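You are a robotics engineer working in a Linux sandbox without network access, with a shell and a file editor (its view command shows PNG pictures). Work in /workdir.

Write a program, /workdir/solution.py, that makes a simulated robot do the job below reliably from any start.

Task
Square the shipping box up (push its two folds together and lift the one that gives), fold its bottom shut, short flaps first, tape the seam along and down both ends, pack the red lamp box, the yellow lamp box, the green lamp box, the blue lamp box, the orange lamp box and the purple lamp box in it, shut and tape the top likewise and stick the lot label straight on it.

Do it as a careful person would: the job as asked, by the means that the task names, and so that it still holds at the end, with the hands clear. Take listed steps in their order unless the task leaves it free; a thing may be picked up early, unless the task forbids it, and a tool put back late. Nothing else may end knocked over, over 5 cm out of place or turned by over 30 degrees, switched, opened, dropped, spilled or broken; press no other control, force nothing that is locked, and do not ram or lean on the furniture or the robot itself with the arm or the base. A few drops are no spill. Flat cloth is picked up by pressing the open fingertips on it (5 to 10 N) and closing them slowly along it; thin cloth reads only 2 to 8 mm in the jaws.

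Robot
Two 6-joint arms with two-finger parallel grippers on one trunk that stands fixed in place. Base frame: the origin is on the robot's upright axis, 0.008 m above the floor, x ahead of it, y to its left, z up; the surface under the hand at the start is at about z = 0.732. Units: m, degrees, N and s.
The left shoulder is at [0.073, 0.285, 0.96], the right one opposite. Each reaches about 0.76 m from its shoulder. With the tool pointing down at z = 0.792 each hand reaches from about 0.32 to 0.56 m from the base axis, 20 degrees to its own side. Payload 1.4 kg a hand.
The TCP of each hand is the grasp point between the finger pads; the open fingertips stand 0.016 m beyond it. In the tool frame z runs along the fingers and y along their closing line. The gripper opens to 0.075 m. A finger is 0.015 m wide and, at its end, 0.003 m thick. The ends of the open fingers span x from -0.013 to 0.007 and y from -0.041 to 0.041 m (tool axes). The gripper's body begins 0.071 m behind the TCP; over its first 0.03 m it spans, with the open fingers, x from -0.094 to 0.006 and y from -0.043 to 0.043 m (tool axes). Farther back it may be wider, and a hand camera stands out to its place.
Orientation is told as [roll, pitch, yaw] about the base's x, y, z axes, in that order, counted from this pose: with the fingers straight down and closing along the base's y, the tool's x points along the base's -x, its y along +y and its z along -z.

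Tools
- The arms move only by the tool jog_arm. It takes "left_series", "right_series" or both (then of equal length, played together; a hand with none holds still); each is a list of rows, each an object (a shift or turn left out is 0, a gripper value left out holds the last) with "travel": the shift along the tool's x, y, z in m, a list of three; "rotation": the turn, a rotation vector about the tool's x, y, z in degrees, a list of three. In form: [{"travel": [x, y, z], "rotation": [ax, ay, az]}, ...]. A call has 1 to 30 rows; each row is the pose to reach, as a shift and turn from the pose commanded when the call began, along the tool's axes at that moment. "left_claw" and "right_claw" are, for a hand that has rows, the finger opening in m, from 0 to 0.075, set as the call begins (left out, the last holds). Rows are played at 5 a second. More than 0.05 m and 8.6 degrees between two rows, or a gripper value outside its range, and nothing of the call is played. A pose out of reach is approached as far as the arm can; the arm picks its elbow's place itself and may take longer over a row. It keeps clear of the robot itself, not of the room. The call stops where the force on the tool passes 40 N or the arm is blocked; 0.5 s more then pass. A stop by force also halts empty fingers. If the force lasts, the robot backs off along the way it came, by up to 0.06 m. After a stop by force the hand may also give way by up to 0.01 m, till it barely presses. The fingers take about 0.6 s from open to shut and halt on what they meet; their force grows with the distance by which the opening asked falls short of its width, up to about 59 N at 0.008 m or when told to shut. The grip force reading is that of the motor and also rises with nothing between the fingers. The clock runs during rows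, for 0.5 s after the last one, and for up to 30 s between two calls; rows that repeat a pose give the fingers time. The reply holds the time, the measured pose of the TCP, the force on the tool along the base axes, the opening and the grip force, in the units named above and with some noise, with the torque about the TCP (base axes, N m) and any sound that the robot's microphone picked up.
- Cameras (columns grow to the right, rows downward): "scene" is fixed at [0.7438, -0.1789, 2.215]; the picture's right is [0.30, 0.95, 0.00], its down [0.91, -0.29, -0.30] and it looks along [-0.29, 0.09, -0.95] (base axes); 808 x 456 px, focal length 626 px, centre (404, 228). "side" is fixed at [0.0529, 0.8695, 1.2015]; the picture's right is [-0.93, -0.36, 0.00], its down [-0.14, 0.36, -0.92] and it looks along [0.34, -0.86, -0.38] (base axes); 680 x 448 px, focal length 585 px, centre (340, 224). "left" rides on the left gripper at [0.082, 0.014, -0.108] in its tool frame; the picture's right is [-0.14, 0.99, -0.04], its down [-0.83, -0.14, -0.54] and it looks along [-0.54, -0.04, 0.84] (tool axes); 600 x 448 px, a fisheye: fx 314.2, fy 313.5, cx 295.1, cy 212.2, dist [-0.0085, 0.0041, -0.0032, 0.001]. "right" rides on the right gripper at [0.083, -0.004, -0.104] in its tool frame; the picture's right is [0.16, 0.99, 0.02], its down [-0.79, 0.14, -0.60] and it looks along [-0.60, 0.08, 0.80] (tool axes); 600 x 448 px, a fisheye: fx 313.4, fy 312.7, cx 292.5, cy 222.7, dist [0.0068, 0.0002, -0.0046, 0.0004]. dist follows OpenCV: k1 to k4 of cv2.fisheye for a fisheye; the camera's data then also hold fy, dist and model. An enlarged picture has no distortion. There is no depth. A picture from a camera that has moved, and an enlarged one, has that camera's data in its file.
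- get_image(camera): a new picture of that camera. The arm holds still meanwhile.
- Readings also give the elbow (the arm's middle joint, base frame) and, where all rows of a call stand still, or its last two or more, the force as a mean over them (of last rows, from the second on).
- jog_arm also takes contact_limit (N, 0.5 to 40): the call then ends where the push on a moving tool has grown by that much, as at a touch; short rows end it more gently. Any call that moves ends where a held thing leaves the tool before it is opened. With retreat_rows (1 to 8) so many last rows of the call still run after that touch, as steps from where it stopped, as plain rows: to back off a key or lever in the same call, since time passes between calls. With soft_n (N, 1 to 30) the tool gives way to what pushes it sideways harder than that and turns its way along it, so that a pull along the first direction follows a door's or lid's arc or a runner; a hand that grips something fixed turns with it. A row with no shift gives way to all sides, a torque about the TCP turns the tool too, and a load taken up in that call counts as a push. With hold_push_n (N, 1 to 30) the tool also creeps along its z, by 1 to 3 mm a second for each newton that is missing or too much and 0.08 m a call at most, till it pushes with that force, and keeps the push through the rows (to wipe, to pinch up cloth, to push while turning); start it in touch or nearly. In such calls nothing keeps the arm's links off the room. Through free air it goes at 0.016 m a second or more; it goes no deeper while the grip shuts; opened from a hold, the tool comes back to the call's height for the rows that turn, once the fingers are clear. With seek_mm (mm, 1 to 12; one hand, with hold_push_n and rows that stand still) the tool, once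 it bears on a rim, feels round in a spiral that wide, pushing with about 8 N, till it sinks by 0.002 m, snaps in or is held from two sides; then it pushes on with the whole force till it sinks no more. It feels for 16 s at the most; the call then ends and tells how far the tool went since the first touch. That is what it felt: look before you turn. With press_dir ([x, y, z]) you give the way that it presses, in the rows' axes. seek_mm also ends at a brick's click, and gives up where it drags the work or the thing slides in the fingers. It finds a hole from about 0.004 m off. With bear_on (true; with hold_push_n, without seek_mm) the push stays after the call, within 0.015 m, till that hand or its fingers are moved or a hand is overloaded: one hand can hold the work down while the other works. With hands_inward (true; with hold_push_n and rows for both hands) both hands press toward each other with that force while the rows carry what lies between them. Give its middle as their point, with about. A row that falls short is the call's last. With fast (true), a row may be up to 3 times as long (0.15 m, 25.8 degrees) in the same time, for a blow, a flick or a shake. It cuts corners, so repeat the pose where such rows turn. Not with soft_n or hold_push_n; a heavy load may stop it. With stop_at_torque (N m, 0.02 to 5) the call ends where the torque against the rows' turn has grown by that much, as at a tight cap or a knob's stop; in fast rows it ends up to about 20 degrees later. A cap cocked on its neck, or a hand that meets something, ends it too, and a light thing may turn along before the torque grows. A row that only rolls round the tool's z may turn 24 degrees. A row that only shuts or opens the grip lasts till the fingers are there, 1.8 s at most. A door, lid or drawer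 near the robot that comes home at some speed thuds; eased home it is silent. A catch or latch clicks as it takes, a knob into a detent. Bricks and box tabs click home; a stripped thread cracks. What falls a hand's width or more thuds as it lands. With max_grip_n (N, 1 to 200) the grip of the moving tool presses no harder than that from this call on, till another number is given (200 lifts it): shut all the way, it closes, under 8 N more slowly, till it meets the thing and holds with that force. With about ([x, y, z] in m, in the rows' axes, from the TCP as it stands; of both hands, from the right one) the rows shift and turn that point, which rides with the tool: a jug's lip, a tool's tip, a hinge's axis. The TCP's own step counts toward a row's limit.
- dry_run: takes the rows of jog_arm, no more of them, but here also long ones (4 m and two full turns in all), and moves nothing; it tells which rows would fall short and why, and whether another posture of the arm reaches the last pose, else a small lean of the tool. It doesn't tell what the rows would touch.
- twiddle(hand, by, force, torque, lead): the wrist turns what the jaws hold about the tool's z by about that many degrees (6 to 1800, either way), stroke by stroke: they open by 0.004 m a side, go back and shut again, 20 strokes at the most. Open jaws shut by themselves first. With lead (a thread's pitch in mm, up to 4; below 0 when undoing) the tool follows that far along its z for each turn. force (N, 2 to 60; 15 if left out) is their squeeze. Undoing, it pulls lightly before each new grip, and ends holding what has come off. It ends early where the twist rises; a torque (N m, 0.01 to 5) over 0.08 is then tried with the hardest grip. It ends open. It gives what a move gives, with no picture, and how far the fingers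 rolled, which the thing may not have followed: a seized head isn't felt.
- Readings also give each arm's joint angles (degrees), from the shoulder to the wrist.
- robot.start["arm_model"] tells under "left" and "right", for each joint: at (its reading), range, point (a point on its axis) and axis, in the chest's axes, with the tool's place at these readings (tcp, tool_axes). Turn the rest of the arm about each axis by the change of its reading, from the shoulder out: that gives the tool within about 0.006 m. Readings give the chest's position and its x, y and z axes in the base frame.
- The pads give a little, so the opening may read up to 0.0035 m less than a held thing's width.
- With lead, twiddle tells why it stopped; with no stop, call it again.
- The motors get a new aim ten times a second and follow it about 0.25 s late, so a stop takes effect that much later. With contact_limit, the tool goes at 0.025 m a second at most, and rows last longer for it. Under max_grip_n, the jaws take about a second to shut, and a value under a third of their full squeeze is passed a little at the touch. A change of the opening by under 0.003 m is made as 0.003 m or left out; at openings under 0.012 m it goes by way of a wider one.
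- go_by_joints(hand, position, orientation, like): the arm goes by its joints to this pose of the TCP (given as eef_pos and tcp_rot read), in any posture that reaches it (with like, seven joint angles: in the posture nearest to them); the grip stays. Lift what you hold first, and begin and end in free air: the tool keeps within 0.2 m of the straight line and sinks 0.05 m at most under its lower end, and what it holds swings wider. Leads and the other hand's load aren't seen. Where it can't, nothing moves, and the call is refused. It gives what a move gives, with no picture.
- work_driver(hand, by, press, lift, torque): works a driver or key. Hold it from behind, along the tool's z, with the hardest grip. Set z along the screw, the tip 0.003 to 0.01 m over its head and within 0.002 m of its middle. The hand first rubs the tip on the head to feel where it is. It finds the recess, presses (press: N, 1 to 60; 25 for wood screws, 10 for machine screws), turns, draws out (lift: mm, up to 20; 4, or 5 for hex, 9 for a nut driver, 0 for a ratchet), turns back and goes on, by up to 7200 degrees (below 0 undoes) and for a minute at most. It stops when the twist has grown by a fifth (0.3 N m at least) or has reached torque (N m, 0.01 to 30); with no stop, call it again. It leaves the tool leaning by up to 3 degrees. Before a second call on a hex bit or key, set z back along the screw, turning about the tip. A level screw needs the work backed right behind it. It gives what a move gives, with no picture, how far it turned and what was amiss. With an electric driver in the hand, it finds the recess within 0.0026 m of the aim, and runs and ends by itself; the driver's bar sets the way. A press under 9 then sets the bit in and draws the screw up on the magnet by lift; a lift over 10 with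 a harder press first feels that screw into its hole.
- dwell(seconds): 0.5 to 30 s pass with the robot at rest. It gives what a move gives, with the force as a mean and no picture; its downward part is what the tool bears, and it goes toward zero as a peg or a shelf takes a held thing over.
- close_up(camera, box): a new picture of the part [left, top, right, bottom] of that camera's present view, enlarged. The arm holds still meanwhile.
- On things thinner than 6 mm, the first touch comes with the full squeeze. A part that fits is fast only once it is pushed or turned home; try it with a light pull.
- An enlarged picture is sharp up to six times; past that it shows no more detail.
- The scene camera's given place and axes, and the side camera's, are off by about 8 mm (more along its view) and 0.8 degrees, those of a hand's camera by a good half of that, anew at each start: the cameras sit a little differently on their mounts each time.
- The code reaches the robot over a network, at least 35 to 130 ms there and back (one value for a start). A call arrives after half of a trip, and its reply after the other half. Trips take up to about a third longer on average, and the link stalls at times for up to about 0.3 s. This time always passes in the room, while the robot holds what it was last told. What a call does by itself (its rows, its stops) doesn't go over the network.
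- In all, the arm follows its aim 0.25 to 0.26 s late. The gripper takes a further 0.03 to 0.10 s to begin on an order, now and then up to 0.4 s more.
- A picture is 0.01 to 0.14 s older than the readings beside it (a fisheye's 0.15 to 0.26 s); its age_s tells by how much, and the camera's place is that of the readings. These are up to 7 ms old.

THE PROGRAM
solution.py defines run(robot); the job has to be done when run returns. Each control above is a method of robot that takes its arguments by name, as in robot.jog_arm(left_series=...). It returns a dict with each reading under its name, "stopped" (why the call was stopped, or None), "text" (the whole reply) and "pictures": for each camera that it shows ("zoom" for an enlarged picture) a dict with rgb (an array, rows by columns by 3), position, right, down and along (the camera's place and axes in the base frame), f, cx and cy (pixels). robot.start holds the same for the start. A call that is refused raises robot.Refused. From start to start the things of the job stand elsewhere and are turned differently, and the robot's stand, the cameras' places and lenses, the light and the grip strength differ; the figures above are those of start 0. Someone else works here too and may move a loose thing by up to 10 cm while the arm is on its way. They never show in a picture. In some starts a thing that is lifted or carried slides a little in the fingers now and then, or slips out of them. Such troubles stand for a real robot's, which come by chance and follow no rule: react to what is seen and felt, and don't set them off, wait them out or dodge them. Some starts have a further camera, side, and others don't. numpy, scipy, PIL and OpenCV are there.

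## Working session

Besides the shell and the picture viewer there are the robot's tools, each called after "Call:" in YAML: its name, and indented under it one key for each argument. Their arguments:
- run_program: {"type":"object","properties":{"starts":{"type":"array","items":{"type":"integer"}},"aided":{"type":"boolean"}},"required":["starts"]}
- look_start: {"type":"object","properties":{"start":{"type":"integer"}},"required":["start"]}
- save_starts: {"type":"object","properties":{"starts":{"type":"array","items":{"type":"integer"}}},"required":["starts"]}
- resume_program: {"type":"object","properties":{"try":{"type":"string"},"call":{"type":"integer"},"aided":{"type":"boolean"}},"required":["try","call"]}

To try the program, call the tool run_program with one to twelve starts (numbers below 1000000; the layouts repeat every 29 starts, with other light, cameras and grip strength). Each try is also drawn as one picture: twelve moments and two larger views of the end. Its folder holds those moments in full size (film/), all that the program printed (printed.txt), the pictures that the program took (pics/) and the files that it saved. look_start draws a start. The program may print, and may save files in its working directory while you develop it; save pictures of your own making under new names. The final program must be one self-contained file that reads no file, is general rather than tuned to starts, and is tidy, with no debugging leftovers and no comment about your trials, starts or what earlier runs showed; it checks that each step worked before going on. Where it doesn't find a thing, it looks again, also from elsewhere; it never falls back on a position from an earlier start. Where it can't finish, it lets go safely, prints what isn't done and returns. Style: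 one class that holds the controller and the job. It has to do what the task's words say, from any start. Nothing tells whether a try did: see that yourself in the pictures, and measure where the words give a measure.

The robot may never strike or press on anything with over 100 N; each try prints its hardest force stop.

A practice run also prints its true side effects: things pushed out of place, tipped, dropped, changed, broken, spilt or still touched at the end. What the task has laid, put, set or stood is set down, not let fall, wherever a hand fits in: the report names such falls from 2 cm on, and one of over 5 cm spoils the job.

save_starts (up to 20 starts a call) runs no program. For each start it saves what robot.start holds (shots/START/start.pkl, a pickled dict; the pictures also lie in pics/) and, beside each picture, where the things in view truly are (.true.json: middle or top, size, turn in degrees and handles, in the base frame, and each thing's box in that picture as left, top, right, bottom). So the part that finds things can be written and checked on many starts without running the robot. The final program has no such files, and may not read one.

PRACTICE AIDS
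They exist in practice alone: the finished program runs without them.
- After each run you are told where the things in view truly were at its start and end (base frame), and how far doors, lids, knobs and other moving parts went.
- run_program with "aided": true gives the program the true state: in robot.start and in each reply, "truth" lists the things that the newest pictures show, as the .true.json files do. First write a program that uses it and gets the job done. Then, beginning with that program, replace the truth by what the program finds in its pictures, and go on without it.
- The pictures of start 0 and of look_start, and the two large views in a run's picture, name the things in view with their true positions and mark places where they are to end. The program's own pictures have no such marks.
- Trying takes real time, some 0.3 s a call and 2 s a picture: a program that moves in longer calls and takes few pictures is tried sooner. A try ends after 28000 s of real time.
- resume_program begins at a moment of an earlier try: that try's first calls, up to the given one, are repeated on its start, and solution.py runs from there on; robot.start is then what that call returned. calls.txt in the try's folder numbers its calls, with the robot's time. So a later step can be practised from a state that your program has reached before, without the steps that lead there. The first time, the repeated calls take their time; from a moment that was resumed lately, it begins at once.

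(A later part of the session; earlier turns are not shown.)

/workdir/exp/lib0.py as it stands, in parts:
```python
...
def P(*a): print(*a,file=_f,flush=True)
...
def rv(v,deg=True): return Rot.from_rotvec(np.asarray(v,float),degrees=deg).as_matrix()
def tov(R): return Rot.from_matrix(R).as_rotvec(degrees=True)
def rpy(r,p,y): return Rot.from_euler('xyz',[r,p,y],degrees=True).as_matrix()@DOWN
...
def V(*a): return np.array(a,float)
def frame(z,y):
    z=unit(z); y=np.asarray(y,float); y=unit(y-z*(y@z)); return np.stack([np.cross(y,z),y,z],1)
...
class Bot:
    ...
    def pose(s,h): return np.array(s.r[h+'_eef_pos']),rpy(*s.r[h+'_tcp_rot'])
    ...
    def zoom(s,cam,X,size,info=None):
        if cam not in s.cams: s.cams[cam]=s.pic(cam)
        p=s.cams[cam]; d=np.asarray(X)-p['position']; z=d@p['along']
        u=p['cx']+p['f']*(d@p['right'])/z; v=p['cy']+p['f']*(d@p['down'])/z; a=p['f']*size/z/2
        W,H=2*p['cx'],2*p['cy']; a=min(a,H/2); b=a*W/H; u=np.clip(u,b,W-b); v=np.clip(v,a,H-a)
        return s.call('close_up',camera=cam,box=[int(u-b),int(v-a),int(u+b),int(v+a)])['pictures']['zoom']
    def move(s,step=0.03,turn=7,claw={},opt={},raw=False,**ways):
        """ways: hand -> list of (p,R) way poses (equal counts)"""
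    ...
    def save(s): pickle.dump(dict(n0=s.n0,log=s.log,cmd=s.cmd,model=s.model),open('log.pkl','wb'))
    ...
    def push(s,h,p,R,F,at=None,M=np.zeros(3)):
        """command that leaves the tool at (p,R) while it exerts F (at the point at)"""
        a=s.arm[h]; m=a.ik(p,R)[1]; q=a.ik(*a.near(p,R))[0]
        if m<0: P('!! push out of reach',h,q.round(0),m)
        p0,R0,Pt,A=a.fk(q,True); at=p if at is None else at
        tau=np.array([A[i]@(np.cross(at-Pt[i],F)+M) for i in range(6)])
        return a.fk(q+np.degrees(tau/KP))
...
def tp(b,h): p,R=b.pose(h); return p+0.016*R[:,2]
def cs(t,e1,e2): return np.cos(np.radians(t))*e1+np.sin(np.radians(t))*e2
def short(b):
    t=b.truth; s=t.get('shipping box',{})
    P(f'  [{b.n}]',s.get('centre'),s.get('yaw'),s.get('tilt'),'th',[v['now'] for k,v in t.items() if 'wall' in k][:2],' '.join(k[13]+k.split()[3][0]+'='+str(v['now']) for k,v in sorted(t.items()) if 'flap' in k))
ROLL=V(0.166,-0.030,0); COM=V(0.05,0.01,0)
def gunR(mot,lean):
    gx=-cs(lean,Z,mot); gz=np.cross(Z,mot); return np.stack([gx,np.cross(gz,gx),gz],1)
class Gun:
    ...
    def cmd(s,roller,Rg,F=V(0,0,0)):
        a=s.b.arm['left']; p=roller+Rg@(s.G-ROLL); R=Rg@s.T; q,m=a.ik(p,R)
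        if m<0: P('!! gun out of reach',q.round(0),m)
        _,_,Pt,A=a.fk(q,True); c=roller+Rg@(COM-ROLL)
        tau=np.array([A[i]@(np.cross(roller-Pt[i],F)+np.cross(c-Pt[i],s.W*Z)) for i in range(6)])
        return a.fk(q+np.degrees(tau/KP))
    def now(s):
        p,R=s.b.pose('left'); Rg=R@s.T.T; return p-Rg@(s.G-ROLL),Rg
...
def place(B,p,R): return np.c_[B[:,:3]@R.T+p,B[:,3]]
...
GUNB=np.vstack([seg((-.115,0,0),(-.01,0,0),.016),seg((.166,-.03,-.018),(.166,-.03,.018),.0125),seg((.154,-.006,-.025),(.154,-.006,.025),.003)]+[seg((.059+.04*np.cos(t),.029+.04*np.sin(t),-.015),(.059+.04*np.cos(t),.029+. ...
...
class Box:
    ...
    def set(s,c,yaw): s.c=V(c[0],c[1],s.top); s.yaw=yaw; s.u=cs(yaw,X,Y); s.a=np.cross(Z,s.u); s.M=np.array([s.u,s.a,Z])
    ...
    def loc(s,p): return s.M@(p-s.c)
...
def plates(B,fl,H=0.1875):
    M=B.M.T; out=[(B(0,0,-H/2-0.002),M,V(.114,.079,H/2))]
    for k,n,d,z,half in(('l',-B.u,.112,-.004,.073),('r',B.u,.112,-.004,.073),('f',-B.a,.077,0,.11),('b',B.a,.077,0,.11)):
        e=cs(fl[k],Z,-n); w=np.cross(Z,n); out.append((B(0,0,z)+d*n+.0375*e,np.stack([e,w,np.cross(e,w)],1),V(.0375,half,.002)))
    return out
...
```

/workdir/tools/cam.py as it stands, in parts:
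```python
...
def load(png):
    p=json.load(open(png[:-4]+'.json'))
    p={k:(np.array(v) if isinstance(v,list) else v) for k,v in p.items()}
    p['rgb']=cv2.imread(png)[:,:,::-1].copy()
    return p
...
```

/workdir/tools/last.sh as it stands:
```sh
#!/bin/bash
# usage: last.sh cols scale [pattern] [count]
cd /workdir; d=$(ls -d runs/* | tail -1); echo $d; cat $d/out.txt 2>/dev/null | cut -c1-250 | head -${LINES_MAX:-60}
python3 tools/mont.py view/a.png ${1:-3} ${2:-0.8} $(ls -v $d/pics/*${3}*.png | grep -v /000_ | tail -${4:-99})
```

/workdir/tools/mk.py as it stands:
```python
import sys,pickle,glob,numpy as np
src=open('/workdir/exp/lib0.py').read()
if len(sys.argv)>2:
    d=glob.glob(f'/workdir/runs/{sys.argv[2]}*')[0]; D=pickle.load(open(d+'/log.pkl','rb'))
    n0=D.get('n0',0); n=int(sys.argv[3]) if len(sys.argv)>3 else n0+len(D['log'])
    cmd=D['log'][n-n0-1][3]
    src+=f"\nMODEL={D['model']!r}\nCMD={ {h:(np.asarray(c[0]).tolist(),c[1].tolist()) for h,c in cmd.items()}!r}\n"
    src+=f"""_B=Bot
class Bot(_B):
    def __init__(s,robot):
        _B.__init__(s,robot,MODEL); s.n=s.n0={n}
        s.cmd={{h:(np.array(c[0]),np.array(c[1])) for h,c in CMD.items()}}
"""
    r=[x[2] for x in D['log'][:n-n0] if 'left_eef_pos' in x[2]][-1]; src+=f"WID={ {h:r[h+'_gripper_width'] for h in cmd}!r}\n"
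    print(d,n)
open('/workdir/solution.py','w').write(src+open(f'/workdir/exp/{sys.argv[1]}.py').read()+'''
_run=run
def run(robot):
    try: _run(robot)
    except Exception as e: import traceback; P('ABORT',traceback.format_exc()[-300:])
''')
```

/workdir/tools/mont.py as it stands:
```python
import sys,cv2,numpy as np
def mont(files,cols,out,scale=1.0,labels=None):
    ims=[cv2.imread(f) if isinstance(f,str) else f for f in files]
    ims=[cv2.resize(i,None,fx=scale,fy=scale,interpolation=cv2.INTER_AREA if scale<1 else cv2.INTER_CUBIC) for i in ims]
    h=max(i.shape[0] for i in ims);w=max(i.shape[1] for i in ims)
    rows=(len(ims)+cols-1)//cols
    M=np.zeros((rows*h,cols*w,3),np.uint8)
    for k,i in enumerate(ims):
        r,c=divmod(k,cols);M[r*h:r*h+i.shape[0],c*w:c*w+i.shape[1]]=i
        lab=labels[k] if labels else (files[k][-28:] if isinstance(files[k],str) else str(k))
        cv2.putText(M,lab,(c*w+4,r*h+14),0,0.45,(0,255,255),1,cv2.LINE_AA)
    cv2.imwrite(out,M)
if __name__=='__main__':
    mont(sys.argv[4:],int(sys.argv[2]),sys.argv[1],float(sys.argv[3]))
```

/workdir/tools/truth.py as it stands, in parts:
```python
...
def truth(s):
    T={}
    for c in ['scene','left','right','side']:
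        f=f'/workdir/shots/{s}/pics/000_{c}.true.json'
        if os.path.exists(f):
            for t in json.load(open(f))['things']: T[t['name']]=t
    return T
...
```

View /workdir/view/a.png

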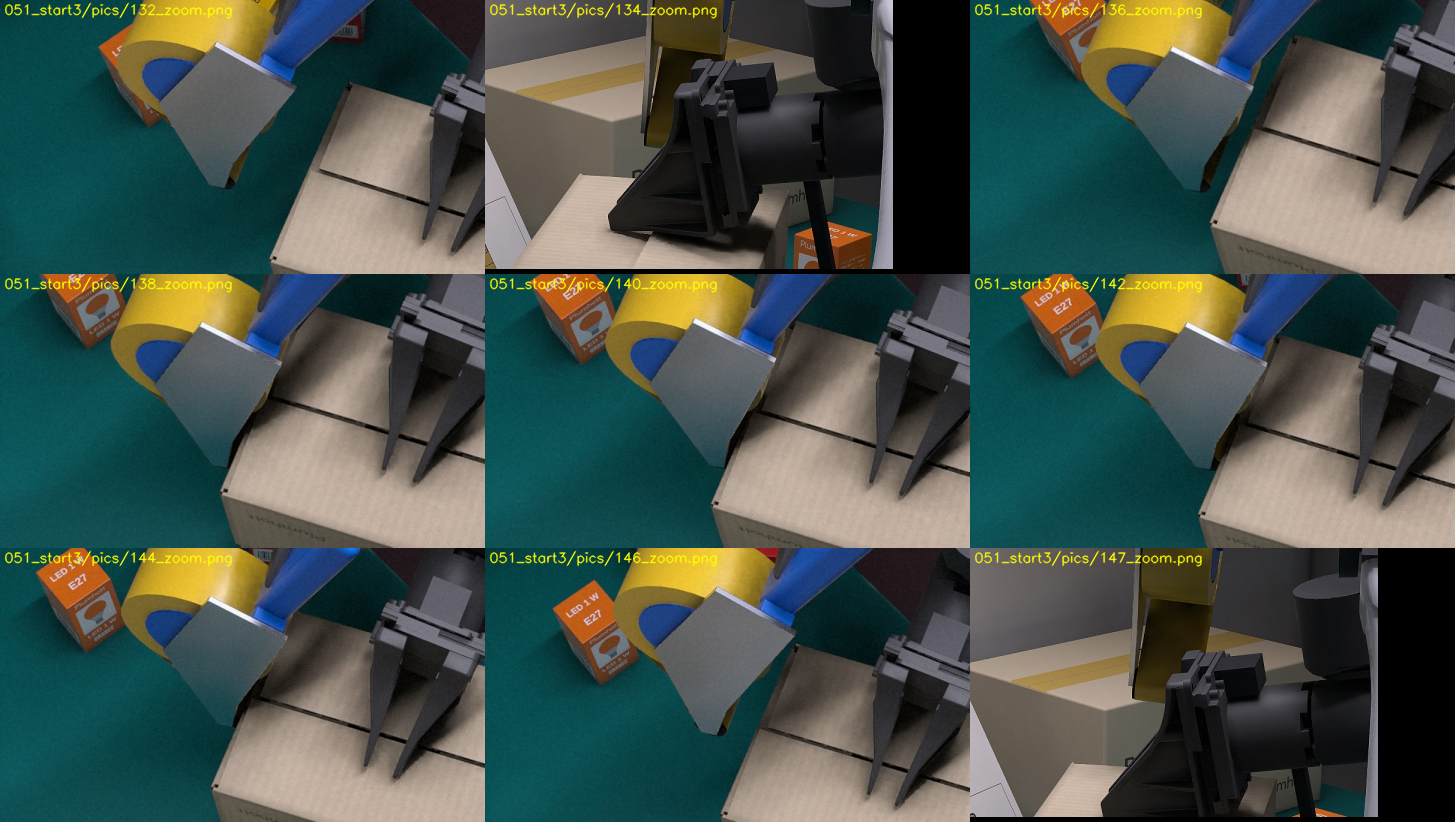

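View /workdir/runs/051_start3/film.png

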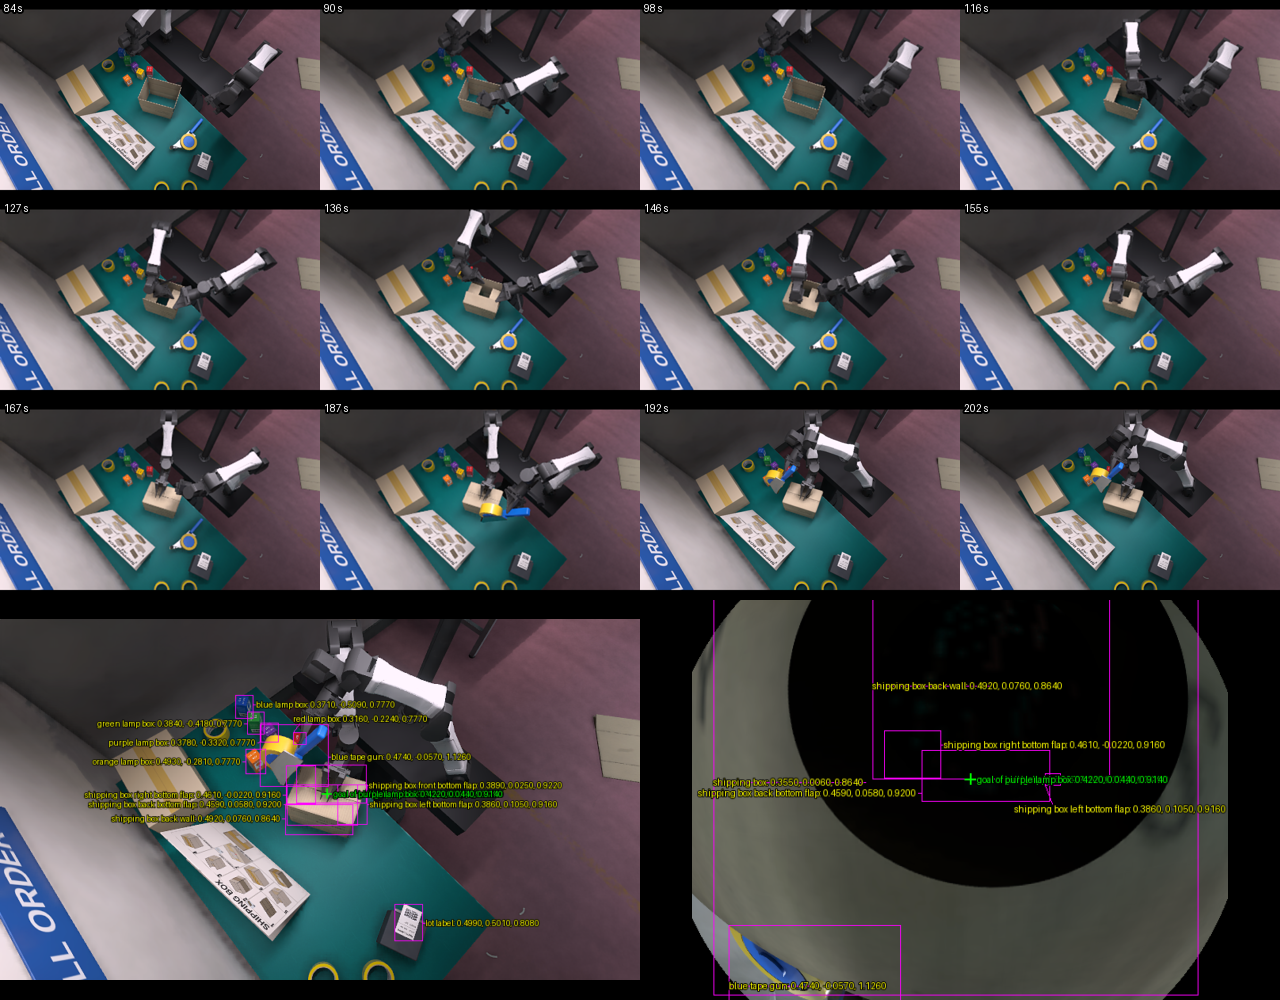

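```bash
cd /workdir && ls runs/051_start3/ runs/051_start3/film; python3 - <<'E'
import pickle
d=pickle.load(open('runs/051_start3/log.pkl','rb'))
for n,k,r,c in d['log'][-4:]:
    print(n, r['text'][:900])
    for t in r.get('truth',[]):
        if 'gun' in t['name']: print(t)
E
```

```text
runs/051_start3/:
calls.txt
film
film.png
log.pkl
out.txt
pics
printed.txt
solution.py

runs/051_start3/film:
00_84s.png
01_90s.png
02_98s.png
03_116s.png
04_127s.png
05_136s.png
06_146s.png
07_155s.png
08_167s.png
09_187s.png
10_192s.png
11_202s.png
close_up 5.77 times; it has an f, cx and cy of its own
{'name': 'blue tape gun', 'centre': [0.469, -0.064, 1.055], 'size': [0.307, 0.125, 0.058], 'yaw': -57.0, 'tilt': 92, 'foot_top_z': [0.889, 1.222], 'handles': [[0.441, -0.018, 1.133]]}
jog_arm clock: 201.9
left_eef_pos: [0.459, -0.017, 1.166]
left_tcp_rot: [35.6, 45.4, -124.5]
left_ft_force: [1.9, -6.3, -1.4]
left_ft_torque: [0.21, 0.25, 0.01]
left_gripper_width: 0.0218
left_grasp_force: 50.7
left_joint angles: [56.0, 40.2, 0.0, 32.0, 77.8, 138.8, -97.6]
left_elbow: [0.166, 0.142, 1.162]
right_eef_pos: [0.423, 0.054, 0.9316]
right_tcp_rot: [-5.2, -79.9, 30.1]
right_ft_force: [1.4, -1.7, 18.4]
right_ft_torque: [0.15, -0.04, -0.01]
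right_gripper_width: 0.0196
right_grasp_force: 0.0
right_joint angles: [52.6, 22.4, 0.0, 128.8, -49.9, 117.3, 4.3]
right_elbow: [0.133, -0.2039, 1.2041]
left joints allow a turn about the tool's z of: [20.0, 0.0]
chest position: [-0.0001, -0.0, 0.96]
chest axes: [[1.0, 0.0, 0.0002], [0.0, 1.0, 0.0001], [-0.0002, -0.0001, 1.0]]
{'name': 'blue tape gun', 'centre': [0.474, -0.057, 1.126], 'size': [0.307, 0.125, 0.058], 'yaw': -50.0, 'tilt': 95, 'foot_top_z': [0.96, 1.293], 'handles': [[0.438, -0.008, 1.2]]}
close_up 5.53 times; it has an f, cx and cy of its own
{'name': 'blue tape gun', 'centre': [0.474, -0.057, 1.126], 'size': [0.307, 0.125, 0.058], 'yaw': -50.0, 'tilt': 95, 'foot_top_z': [0.96, 1.293], 'handles': [[0.438, -0.008, 1.2]]}
close_up 5.19 times; it has an f, cx and cy of its own
{'name': 'blue tape gun', 'centre': [0.474, -0.057, 1.126], 'size': [0.307, 0.125, 0.058], 'yaw': -50.0, 'tilt': 95, 'foot_top_z': [0.96, 1.293], 'handles': [[0.438, -0.008, 1.2]]}
```

```bash
cd /workdir && cat >> exp/lib0.py <<'E'
def guntruth(t,R0):
    c,h=V(*t['centre']),V(*t['handles'][0])
    def f(w):
        R=rv(w)@R0
        return np.r_[(R@V(0.0929,0.016,0)-(c-h))*1000/0.5,(np.degrees(np.arccos(R[2,2]))-t['tilt'])/0.3,((np.degrees(np.arctan2(R[1,0],R[0,0]))-t['yaw']+90)%180-90)/0.3]
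    o=least_squares(f,np.zeros(3)); R=rv(o.x)@R0
    return (c+h)/2+R@(ROLL-V(-0.0175,0.008,0)),R
def gunfit(g):
    t=g.b.truth.get('blue tape gun') or next((v for k,v in g.b.truth.items() if 'gun' in k),None)
    if not t: return
    r,Rg=guntruth(t,g.now()[1]); p,R=g.b.pose('left'); g.T=Rg.T@R; g.G=ROLL+Rg.T@(p-r)
E
python3 - <<'E'
import pickle,sys
sys.path.insert(0,'/workdir/exp')
from lib0 import *
d=pickle.load(open('/workdir/runs/051_start3/log.pkl','rb'))
B=Box(None,0.9205); B.set((0.422,0.044),-61)
T=rv(Y*-38)@frame(-Z,Y);G=V(-0.03,0,-0.004)
for n,k,r,c in d['log']:
    if 'left_eef_pos' in r: p,R=V(*r['left_eef_pos']),rpy(*r['left_tcp_rot'])
    for t in r.get('truth',[]):
        if 'gun' in t['name']:
            ro,Rg=guntruth(t,R@T.T); print(B.loc(ro),'rot err',tov((Rg.T@R)@T.T).round(1),'G',ROLL+Rg.T@(p-ro),'lean',np.degrees(np.arctan2(Rg[:,0]@B.u,-Rg[2,0])).round(1),'axis',(B.M@Rg[:,2]).round(2))
E
```

```text
[-0.1525  0.2722 -0.1585] rot err [-0.2 -0.3 -2.6] G [-0.0266  0.0026  0.074 ] lean 90.0 axis [ 0. -0.  1.]
[-0.1525  0.2722 -0.1585] rot err [-0.2 -0.3 -2.7] G [-0.0269  0.0024 -0.0061] lean 90.0 axis [-0.  0.  1.]
[-0.1506  0.2697 -0.1585] rot err [ 0.2 -0.2 -0.7] G [-0.0271 -0.0017 -0.0067] lean 90.0 axis [-0. -0.  1.]
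[-0.1603  0.2482  0.0428] rot err [ 0.8  0.6 -0.4] G [-0.0253 -0.0016 -0.0024] lean 75.9 axis [0.03 0.11 0.99]
[-0.0426  0.1496  0.0908] rot err [-1.6 -7.3 -4.8] G [-0.014  -0.0073 -0.0047] lean 46.1 axis [ 0.1  -0.99 -0.04]
[-0.0396  0.1522  0.1072] rot err [-1.9 -7.5 -5. ] G [-0.0134 -0.0074 -0.0041] lean 46.1 axis [ 0.1  -0.99 -0.07]
[0.1599 0.1263 0.0664] rot err [-1.6 -7.  -4.9] G [-0.018  -0.0045 -0.0063] lean 39.3 axis [ 0.04 -0.99 -0.1 ]
[0.1769 0.0126 0.0261] rot err [ 0.1 -6.  -4.9] G [-0.0293 -0.0039 -0.0087] lean 29.3 axis [ 0.03 -1.   -0.09]
[0.1769 0.0126 0.0261] rot err [ 0.1 -6.  -4.9] G [-0.0293 -0.0039 -0.0087] lean 29.3 axis [ 0.03 -1.   -0.09]
[0.1769 0.0126 0.0261] rot err [ 0.1 -6.  -4.9] G [-0.0293 -0.0039 -0.0087] lean 29.3 axis [ 0.03 -1.   -0.09]
[0.1769 0.0126 0.0261] rot err [ 0.1 -6.  -4.9] G [-0.0293 -0.0039 -0.0087] lean 29.3 axis [ 0.03 -1.   -0.09]
[0.1769 0.0126 0.0261] rot err [ 0.1 -6.  -4.9] G [-0.0293 -0.0039 -0.0087] lean 29.3 axis [ 0.03 -1.   -0.09]
[ 0.1592  0.0124 -0.0424] rot err [ 0.2 -6.1 -5.4] G [-0.0251 -0.0002 -0.0095] lean 24.6 axis [ 0.03 -1.   -0.09]
[ 0.1592  0.0124 -0.0424] rot err [ 0.2 -6.1 -5.4] G [-0.0251 -0.0002 -0.0095] lean 24.6 axis [ 0.03 -1.   -0.09]
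[ 0.1405  0.0151 -0.0465] rot err [-0.  -6.1 -5.2] G [-0.0268 -0.0007 -0.0118] lean 23.4 axis [ 0.02 -0.99 -0.11]
[ 0.1405  0.0151 -0.0465] rot err [-0.  -6.1 -5.2] G [-0.0268 -0.0007 -0.0118] lean 23.4 axis [ 0.02 -0.99 -0.11]
[ 0.1353  0.0132 -0.0167] rot err [-0.  -6.  -5.9] G [-0.0267 -0.0004 -0.0118] lean 23.2 axis [ 0.01 -0.99 -0.1 ]
[ 0.1335  0.0135 -0.0176] rot err [-0.8 -5.9 -5.2] G [-0.0272 -0.0007 -0.0113] lean 22.5 axis [ 0.   -0.99 -0.1 ]
[ 0.1336  0.0101 -0.0024] rot err [ 0.9 -6.  -5.3] G [-0.0263 -0.0013 -0.013 ] lean 23.9 axis [ 0.03 -1.   -0.09]
[ 0.1336  0.0101 -0.0024] rot err [ 0.9 -6.  -5.3] G [-0.0263 -0.0013 -0.013 ] lean 23.9 axis [ 0.03 -1.   -0.09]
[ 0.1328 -0.0062 -0.0089] rot err [-0.6 -6.  -5.1] G [-0.0273 -0.0023 -0.012 ] lean 24.8 axis [-0.01 -1.   -0.04]
[ 0.1328 -0.0062 -0.0089] rot err [-0.6 -6.  -5.1] G [-0.0273 -0.0023 -0.012 ] lean 24.8 axis [-0.01 -1.   -0.04]
[0.1396 0.0103 0.0646] rot err [-0.4 -6.3 -5.1] G [-0.0251 -0.0013 -0.0107] lean 29.3 axis [ 0.03 -1.   -0.09]
[0.1396 0.0103 0.0646] rot err [-0.4 -6.3 -5.1] G [-0.0251 -0.0013 -0.0107] lean 29.3 axis [ 0.03 -1.   -0.09]
[0.1396 0.0103 0.0646] rot err [-0.4 -6.3 -5.1] G [-0.0251 -0.0013 -0.0107] lean 29.3 axis [ 0.03 -1.   -0.09]
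```

```bash
cd /workdir && cat > exp/e32.py <<'E'
def run(robot):
    b=Bot(robot); g=Gun(b,38,V(-0.0265,-0.001,-0.011)); T=0.733; g.T=rv(V(0,-6,-3.6))@g.T
    B=Box(b,T+0.1875); B.set((0.422,0.044),-61); fl=dict(l=90,r=90,f=90,b=90)
    global EXTRA; EXTRA=lambda pose:([place(GUNB,pose['left'][0]-pose['left'][1]@g.T.T@g.G,pose['left'][1]@g.T.T)],plates(B,fl))
    m=-B.u
    def go(t,p,lean,F=V(0,0,0),step=0.01,cams=('scene',)):
        b.move(left=g.cmd(p,gunR(m,lean),F),step=step,turn=4); r,Rg=g.now(); tx=b.r['text']
        for c in cams: b.zoom(c,p,0.2)
        tr=b.truth.get('blue tape gun'); tr=guntruth(tr,Rg) if tr else (r,Rg)
        P(b.n,t,'roller',B.loc(r),'true',B.loc(tr[0]),np.round(tov(tr[1]@gunR(m,lean).T),1),'F',(B.M@b.r['left_ft_force']).round(1),[l for l in tx.split('\n') if 'sound' in l.lower()])
        if cams: short(b)
        b.save()
    go('above',B(0.10,0,0.04),30,step=0.02,cams=())
    go('touch',B(0.10,0,0.0145),30,-8*Z,cams=('scene','side'))
    go('roll',B(0.075,0,0.0145),30,-8*Z)
    go('roll',B(0.055,0,0.0145),30,-8*Z,cams=('scene','side'))
    go('lift',B(0.075,0,0.06),30,cams=('scene','side'))
E
python3 tools/mk.py e32 051 118 && KP=1e6 python3 tools/dry.py 3 2>&1 | head -60
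```

```text
/workdir/runs/051_start3 118
1 arms 84 lamps 118 margin 16 41 box 26 -14 [  53.   20.   67.   59.  132. -100.] [ 54.  29. 134. -28. 113.   5.]
2 arms 85 lamps 118 margin 18 41 box -0 -14 [  53.   19.   75.   53.  132. -100.] [ 54.  29. 134. -28. 113.   5.]
5 arms 73 lamps 118 margin 18 41 box 0 -14 [  53.   13.   83.   51.  132. -100.] [ 54.  29. 134. -28. 113.   5.]
7 arms 62 lamps 118 margin 17 41 box 0 -14 [  52.    8.   88.   49.  132. -101.] [ 54.  29. 134. -28. 113.   5.]
10 arms 68 lamps 118 margin 17 41 box 9 -14 [  53.   16.   69.   62.  132. -100.] [ 54.  29. 134. -28. 113.   5.]
```

Call:
resume_program:
  try: "051_start3"
  call: 118
  aided: true

```text
start 3: the program ran to its end; ended at 211 s after 14 calls; force stops 0; side effects: small carton back bottom is still touched; sc gun is still touched; small carton front bottom is still touched; picture: runs/052_start3/film.png
truly, at the start (base frame, m): shipping box middle [0.472, 0.069, 0.735], turned -88.0 degrees; red lamp box middle [0.316, -0.224, 0.777], turned 42.0 degrees; shipping box inside top [0.423, 0.068, 0.811], turned -88.0 degrees; yellow lamp box middle [0.383, -0.257, 0.777], turned -160.0 degrees; green lamp box middle [0.384, -0.418, 0.777], turned -133.0 degrees; blue lamp box middle [0.371, -0.509, 0.777], turned 38.0 degrees; orange lamp box middle [0.493, -0.281, 0.777], turned 177.0 degrees; purple lamp box middle [0.378, -0.332, 0.777], turned -2.0 degrees; lot label middle [0.499, 0.501, 0.808], turned -67.0 degrees; shipping box front bottom flap middle [0.379, 0.066, 0.735], turned to 0.0 degrees (shut 90.0, open 0.0); shipping box back bottom flap middle [0.383, -0.083, 0.744], turned to 0.0 degrees (shut 90.0, open 0.0); shipping box left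 bottom flap middle [0.382, 0.102, 0.741], turned to 0.0 degrees (shut 90.0, open 0.0); shipping box back wall middle [0.477, -0.081, 0.744], turned to 178.0 degrees (shut 90.0, open 0.0); shipping box left wall middle [0.471, 0.104, 0.741], turned to 2.0 degrees (shut 90.0, open 0.0); shipping box back top flap middle [0.57, -0.078, 0.744], turned to 0.0 degrees (shut 90.0, open 0.0); shipping box left top flap middle [0.561, 0.107, 0.741], turned to 0.0 degrees (shut 90.0, open 0.0)
truly, at the end (base frame, m): shipping box middle [0.355, 0.004, 0.864], turned -61.0 degrees; red lamp box middle [0.316, -0.224, 0.777], turned 42.0 degrees; shipping box inside top [0.422, 0.042, 0.914], turned -61.0 degrees; yellow lamp box middle [0.383, -0.257, 0.777], turned -160.0 degrees; green lamp box middle [0.384, -0.418, 0.777], turned -133.0 degrees; blue lamp box middle [0.371, -0.509, 0.777], turned 38.0 degrees; orange lamp box middle [0.493, -0.281, 0.777], turned 177.0 degrees; purple lamp box middle [0.378, -0.332, 0.777], turned -2.0 degrees; lot label middle [0.499, 0.501, 0.808], turned -67.0 degrees; shipping box back bottom flap middle [0.459, 0.055, 0.92], turned to 90.3 degrees (shut 90.0, open 0.0); shipping box front bottom flap middle [0.389, 0.023, 0.922], turned to 86.9 degrees (shut 90.0, open 0.0); shipping box left bottom flap middle [0.387, 0.103, 0.916], turned to 90.0 degrees (shut 90.0, open 0.0); shipping box right bottom flap middle [0.461, -0.025, 0.916], turned to 90.0 degrees (shut 90.0, open 0.0); blue tape gun middle [0.441, 0.002, 1.121], turned -70.0 degrees; shipping box back wall middle [0.492, 0.074, 0.864], turned to 92.4 degrees (shut 90.0, open 0.0); shipping box left wall middle [0.37, 0.137, 0.864], turned to 87.6 degrees (shut 90.0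, open 0.0)
truly, parts that move: shipping box front bottom flap turns from 90 (shut) to 0 (open) degrees: 0 at the start, 0 to 87 on the way, 86.9 at the end; shipping box back bottom flap turns from 90 (shut) to 0 (open) degrees: 0 at the start, 0 to 90.3 on the way, 90.3 at the end; shipping box left bottom flap turns from 90 (shut) to 0 (open) degrees: 0 at the start, 0 to 90 on the way, 90 at the end; shipping box back wall turns from 90 (shut) to 0 (open) degrees: 178 at the start, 92.4 to 178 on the way, 92.4 at the end; shipping box left wall turns from 90 (shut) to 0 (open) degrees: 2 at the start, 2 to 87.6 on the way, 87.6 at the end; shipping box back top flap turns from 90 (shut) to 0 (open) degrees: 0 at the start, 0 to 3.2 on the way, 3.2 at the end; shipping box left top flap turns from 90 (shut) to 0 (open) degrees: 0 at the start, 0 to 0 on the way, 0 at the end; shipping box right bottom flap turns from 90 (shut) to 0 (open) degrees: 90 at the start, 90 to 90 on the way, 90 at the end
```

```bash
cd /workdir && tools/last.sh 3 0.6 zoom 7
```

```text
runs/052_start3
119 above roller [ 0.0946 -0.0017  0.0317] true [ 0.1    -0.0157  0.0323] [-1.4  2.9 -3. ] F [ 4.2 -0.1 -1.4] []
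124 touch roller [ 0.1019 -0.0079  0.0226] true [ 0.1102 -0.0204  0.0272] [-4.4  2.3 -4.7] F [ 4.9  1.5 10.6] []
  [124] [0.356, 0.005, 0.864] -61.0 90 th [92.4, 87.6] bb=90.3 fb=86.9 lb=90.0 rb=90.0
126 roll roller [ 0.1082 -0.0082  0.0284] true [ 0.1201 -0.0212  0.0358] [-8.9  0.1 -4.5] F [10.  2.  8.] []
  [126] [0.355, 0.005, 0.864] -61.0 90 th [92.4, 87.6] bb=90.3 fb=86.9 lb=90.0 rb=90.0
129 roll roller [ 0.1082 -0.0085  0.0328] true [ 0.1195 -0.0247  0.0406] [-12.   -0.5  -3.8] F [16.4  2.   7.1] []
  [129] [0.353, 0.003, 0.864] -61.0 90 th [92.4, 87.6] bb=90.3 fb=87.0 lb=90.0 rb=90.0
132 lift roller [ 0.0698 -0.0021  0.057 ] true [ 0.0754 -0.0136  0.0602] [-2.1  2.4 -3.5] F [-3.8  1.1 -7.6] []
  [132] [0.355, 0.004, 0.864] -61.0 90 th [92.4, 87.6] bb=90.3 fb=86.9 lb=90.0 rb=90.0
```

View /workdir/view/a.png

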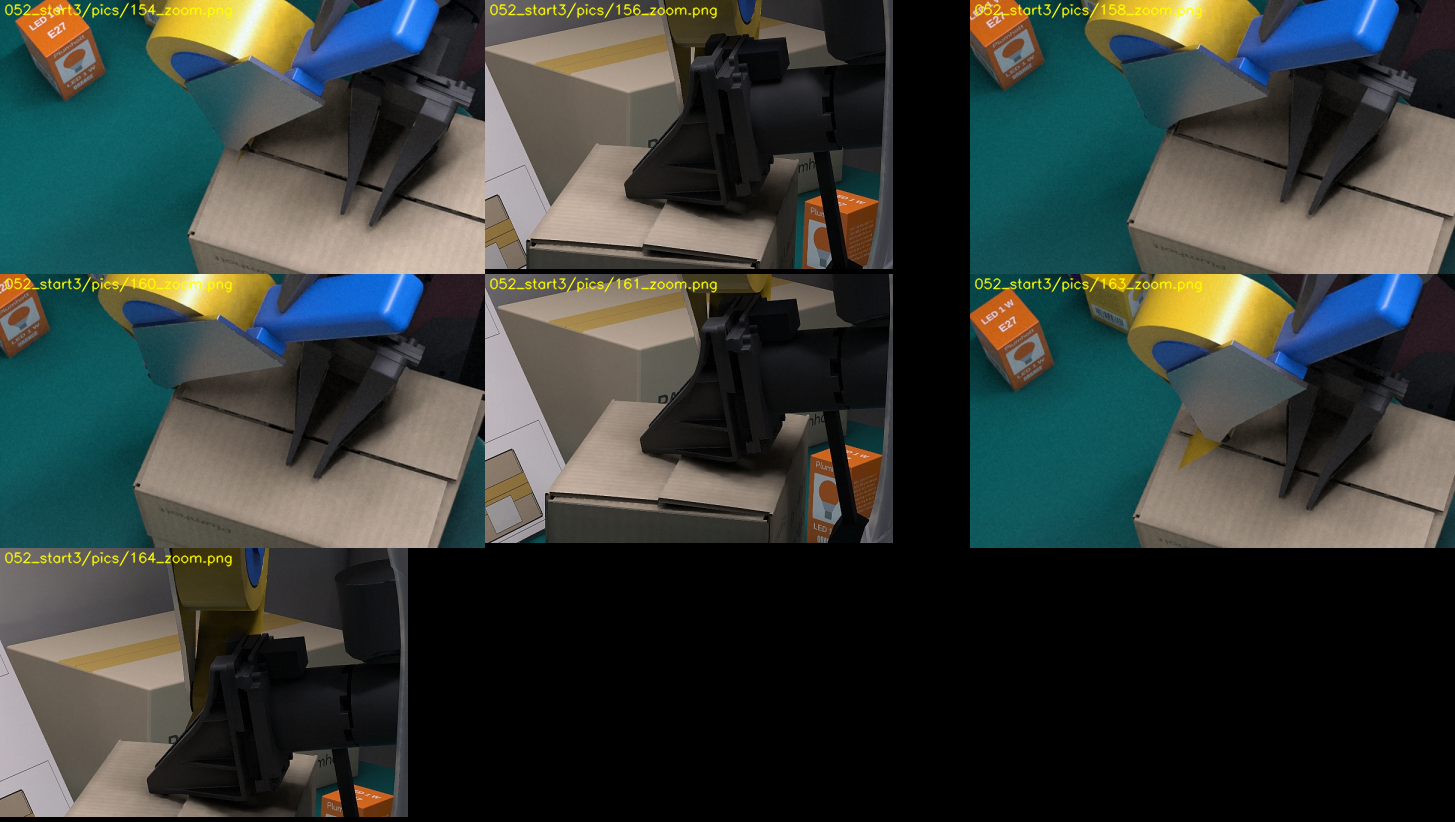

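```bash
cd /workdir && python3 tools/mont.py view/a.png 2 1.0 runs/052_start3/pics/154_zoom.png runs/052_start3/pics/163_zoom.png runs/052_start3/pics/164_zoom.png runs/051_start3/pics/146_zoom.png
```

```text
(no output)
```

View /workdir/view/a.png

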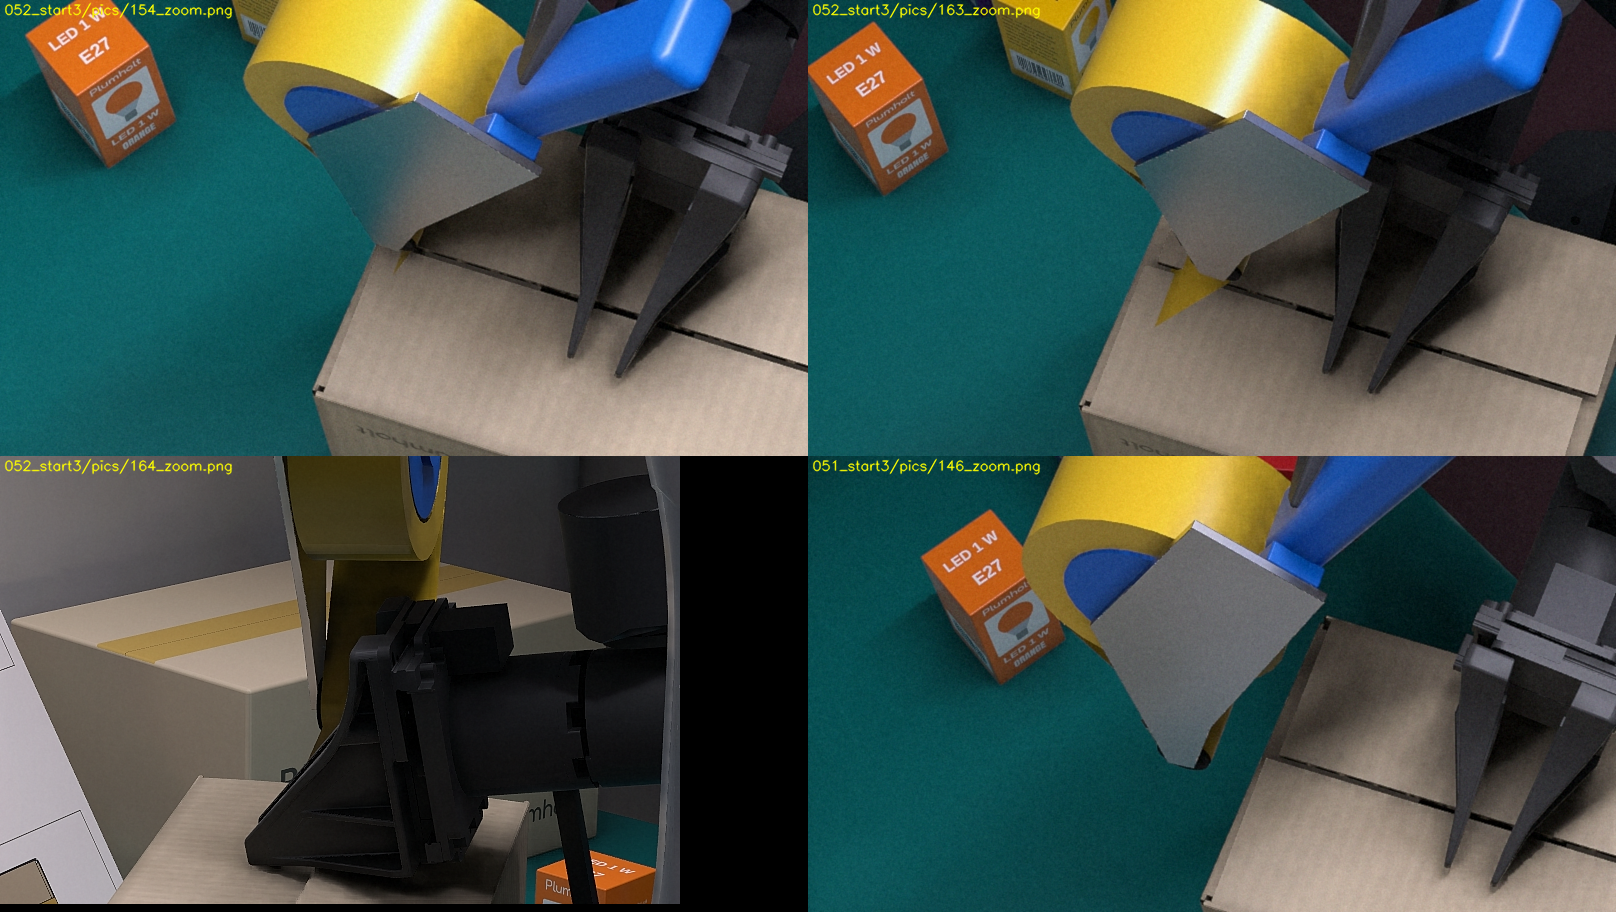

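```bash
cd /workdir && cat > exp/e33.py <<'E'
def run(robot):
    b=Bot(robot); g=Gun(b,38,V(-0.0265,-0.001,-0.011)); T=0.733; g.T=rv(V(0,-2.5,-5))@g.T
    B=Box(b,T+0.1875); B.set((0.422,0.042),-61); fl=dict(l=90,r=90,f=90,b=90)
    global EXTRA; EXTRA=lambda pose:([place(GUNB,pose['left'][0]-pose['left'][1]@g.T.T@g.G,pose['left'][1]@g.T.T)],plates(B,fl))
    m=-B.u
    def go(t,p,lean,F=V(0,0,0),step=0.01,cams=('scene',)):
        b.move(left=g.cmd(p,gunR(m,lean),F),step=step,turn=4); r,Rg=g.now(); tx=b.r['text']
        for c in cams: b.zoom(c,p,0.2)
        tr=b.truth.get('blue tape gun'); tr=guntruth(tr,Rg) if tr else (r,Rg)
        P(b.n,t,'roller',B.loc(r),'true',B.loc(tr[0]),np.round(B.M@tov(tr[1]@gunR(m,lean).T),1),'F',(B.M@b.r['left_ft_force']).round(1),[l for l in tx.split('\n') if 'sound' in l.lower()])
        if cams: short(b)
        b.save()
    def bar(lean,z,F,x=0.025,y=0.022):
        p=B(x,y,z); R=frame(cs(lean,-Z,B.a),-B.u)
        return b.push('right',p-R@V(0.005,0,0.016),R,-F*Z,p)
    b.move(right=[bar(80,0.002,15,-0.12),bar(80,0.002,17,-0.1)],step=0.012); b.zoom('scene',B(0,0,0.1),0.3); P(B.loc(tp(b,'right')))
    gunfit(g); P(g.G,tov(g.T@(rv(Y*-38)@frame(-Z,Y)).T))
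    go('above',B(0.10,0,0.04),25,step=0.02,cams=())
    go('touch',B(0.10,0,0.0145),25,-8*Z)
    go('roll',B(0.07,0,0.0145),25,-8*Z)
    go('roll',B(0.04,0,0.0145),25,-8*Z)
    b.move(right=[bar(80,0.002,0,-0.1),bar(80,0.04,0,-0.11),bar(70,0.04,0,-0.12,-0.11)],step=0.015)
    go('roll',B(0.03,0,0.0145),25,-8*Z,cams=('scene','side'))
    go('lift',B(0.02,0,0.06),25,cams=('scene','side'))
E
python3 tools/mk.py e33 052 132 && KP=1e6 python3 tools/dry.py 3 2>&1 | head -60
```

```text
/workdir/runs/052_start3 132
1 arms 98 lamps 124 margin 18 42 box 82 -38 [  53.   14.   68.   59.  134. -100.] [ 63.  29. 119. -45. 123.   7.]
3 arms 84 lamps 217 margin 16 43 box 25 8 [ 55.  31.  50.  72. 137. -99.] [ 63.  29. 119. -45. 123.   7.]
4 arms 73 lamps 203 margin 18 43 box -0 8 [ 55.  29.  60.  65. 137. -99.] [ 63.  29. 119. -45. 123.   7.]
6 arms 66 lamps 209 margin 18 43 box -0 8 [  54.   20.   72.   60.  137. -100.] [ 63.  29. 119. -45. 123.   7.]
8 arms 42 lamps 217 margin 18 43 box 0 8 [  53.   13.   81.   58.  136. -100.] [ 63.  29. 119. -45. 123.   7.]
10 arms 29 lamps 217 margin 18 43 box 0 8 [  53.   13.   81.   58.  136. -100.] [ 77.   4. 128. -13. 134.  21.]
11 arms 52 lamps 221 margin 17 44 box 0 91 [  53.   11.   84.   57.  136. -101.] [ 77.   4. 128. -13. 134.  21.]
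14 arms 54 lamps 221 margin 17 44 box 9 91 [  53.   11.   73.   67.  136. -101.] [ 77.   4. 128. -13. 134.  21.]
```

Call:
resume_program:
  try: "052_start3"
  call: 132
  aided: true

```text
start 3: the program ran to its end; ended at 230 s after 18 calls; force stops 0; side effects: small carton is still touched; sc gun is still touched; picture: runs/053_start3/film.png
truly, at the start (base frame, m): shipping box middle [0.472, 0.069, 0.735], turned -88.0 degrees; red lamp box middle [0.316, -0.224, 0.777], turned 42.0 degrees; shipping box inside top [0.423, 0.068, 0.811], turned -88.0 degrees; yellow lamp box middle [0.383, -0.257, 0.777], turned -160.0 degrees; green lamp box middle [0.384, -0.418, 0.777], turned -133.0 degrees; blue lamp box middle [0.371, -0.509, 0.777], turned 38.0 degrees; orange lamp box middle [0.493, -0.281, 0.777], turned 177.0 degrees; purple lamp box middle [0.378, -0.332, 0.777], turned -2.0 degrees; lot label middle [0.499, 0.501, 0.808], turned -67.0 degrees; shipping box front bottom flap middle [0.379, 0.066, 0.735], turned to 0.0 degrees (shut 90.0, open 0.0); shipping box back bottom flap middle [0.383, -0.083, 0.744], turned to 0.0 degrees (shut 90.0, open 0.0); shipping box left bottom flap middle [0.382, 0.102, 0.741], turned to 0.0 degrees (shut 90.0, open 0.0); shipping box back wall middle [0.477, -0.081, 0.744], turned to 178.0 degrees (shut 90.0, open 0.0); shipping box left wall middle [0.471, 0.104, 0.741], turned to 2.0 degrees (shut 90.0, open 0.0); shipping box back top flap middle [0.57, -0.078, 0.744], turned to 0.0 degrees (shut 90.0, open 0.0); shipping box left top flap middle [0.561, 0.107, 0.741], turned to 0.0 degrees (shut 90.0, open 0.0)
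truly, at the end (base frame, m): shipping box middle [0.215, 0.052, 0.862], turned -61.0 degrees; red lamp box middle [0.316, -0.224, 0.777], turned 42.0 degrees; shipping box inside top [0.274, 0.087, 0.921], turned -61.0 degrees; yellow lamp box middle [0.383, -0.257, 0.777], turned -160.0 degrees; green lamp box middle [0.384, -0.418, 0.777], turned -133.0 degrees; blue lamp box middle [0.371, -0.509, 0.777], turned 38.0 degrees; orange lamp box middle [0.493, -0.281, 0.777], turned 177.0 degrees; purple lamp box middle [0.378, -0.332, 0.777], turned -2.0 degrees; lot label middle [0.499, 0.501, 0.808], turned -67.0 degrees; shipping box back bottom flap middle [0.308, 0.107, 0.951], turned to 63.1 degrees (shut 90.0, open 0.0); shipping box front bottom flap middle [0.229, 0.063, 0.945], turned to 49.4 degrees (shut 90.0, open 0.0); blue tape gun middle [0.42, 0.038, 1.119], turned -64.0 degrees; shipping box right bottom flap middle [0.31, 0.023, 0.927], turned to 88.1 degrees (shut 90.0, open 0.0); shipping box left bottom flap middle [0.238, 0.151, 0.923], turned to 87.8 degrees (shut 90.0, open 0.0); shipping box back wall middle [0.348, 0.127, 0.883], turned to 90.3 degrees (shut 90.0, open 0.0); shipping box right wall middle [0.336, -0.008, 0.876], turned to 89.7 degrees (shut 90.0, open 0.0)
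truly, parts that move: shipping box front bottom flap turns from 90 (shut) to 0 (open) degrees: 0 at the start, 0 to 87.1 on the way, 49.4 at the end; shipping box back bottom flap turns from 90 (shut) to 0 (open) degrees: 0 at the start, 0 to 90.3 on the way, 63.1 at the end; shipping box left bottom flap turns from 90 (shut) to 0 (open) degrees: 0 at the start, 0 to 90 on the way, 87.8 at the end; shipping box back wall turns from 90 (shut) to 0 (open) degrees: 178 at the start, 90.3 to 178 on the way, 90.3 at the end; shipping box left wall turns from 90 (shut) to 0 (open) degrees: 2 at the start, 2 to 87.7 on the way, 87.7 at the end; shipping box back top flap turns from 90 (shut) to 0 (open) degrees: 0 at the start, 0 to 0 on the way, 0 at the end; shipping box left top flap turns from 90 (shut) to 0 (open) degrees: 0 at the start, 0 to 0 on the way, 0 at the end; shipping box right bottom flap turns from 90 (shut) to 0 (open) degrees: 90 at the start, 88.1 to 90 on the way, 88.1 at the end
```

```bash
cd /workdir && tools/last.sh 3 0.6 zoom 8
```

```text
runs/053_start3
[-0.0749  0.0267  0.0093]
[-0.024  -0.0039 -0.0105] [-0.3383 -4.1515 -5.1334]
136 above roller [ 0.0949 -0.0024  0.0367] true [ 0.0938 -0.0028  0.0348] [-1.   0.5  0.3] F [-6.5  0.7 -7.2] []
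138 touch roller [ 0.0675 -0.0321 -0.0388] true [ 0.0672 -0.0348 -0.0434] [-7.   8.9 -2.4] F [ 0.1  0.  -4.9] []
  [138] [0.33, 0.064, 0.864] -60.0 90 th [92.3, 87.7] bb=90.3 fb=86.8 lb=90.0 rb=90.0
140 roll roller [ 0.0666 -0.0324 -0.0325] true [ 0.0687 -0.0354 -0.0368] [-6.   4.1 -4.6] F [ 7.5 -0.1 -1.2] []
  [140] [0.33, 0.064, 0.864] -60.0 90 th [92.3, 87.7] bb=90.3 fb=86.8 lb=90.0 rb=90.0
142 roll roller [ 0.0618 -0.0372 -0.0193] true [ 0.0662 -0.0423 -0.0217] [-7.  -0.8 -3.9] F [ 9.6 -0.6 -1.7] []
  [142] [0.33, 0.064, 0.864] -60.0 90 th [92.3, 87.7] bb=90.3 fb=86.8 lb=90.0 rb=90.0
147 roll roller [ 0.0171 -0.0365 -0.0325] true [ 0.0188 -0.039  -0.0366] [-6.9  5.3 -4.3] F [ 7.5 -0.9 -1.1] []
  [147] [0.216, 0.053, 0.862] -59.0 81 th [90.4, 89.7] bb=63.9 fb=49.4 lb=87.9 rb=88.1
150 lift roller [ 0.0179 -0.0037  0.0559] true [ 0.018  -0.0063  0.055 ] [-1.   0.3 -0.9] F [ 3.2 -1.3 -2.8] []
  [150] [0.215, 0.052, 0.862] -61.0 82 th [90.3, 89.7] bb=63.1 fb=49.4 lb=87.8 rb=88.1
```

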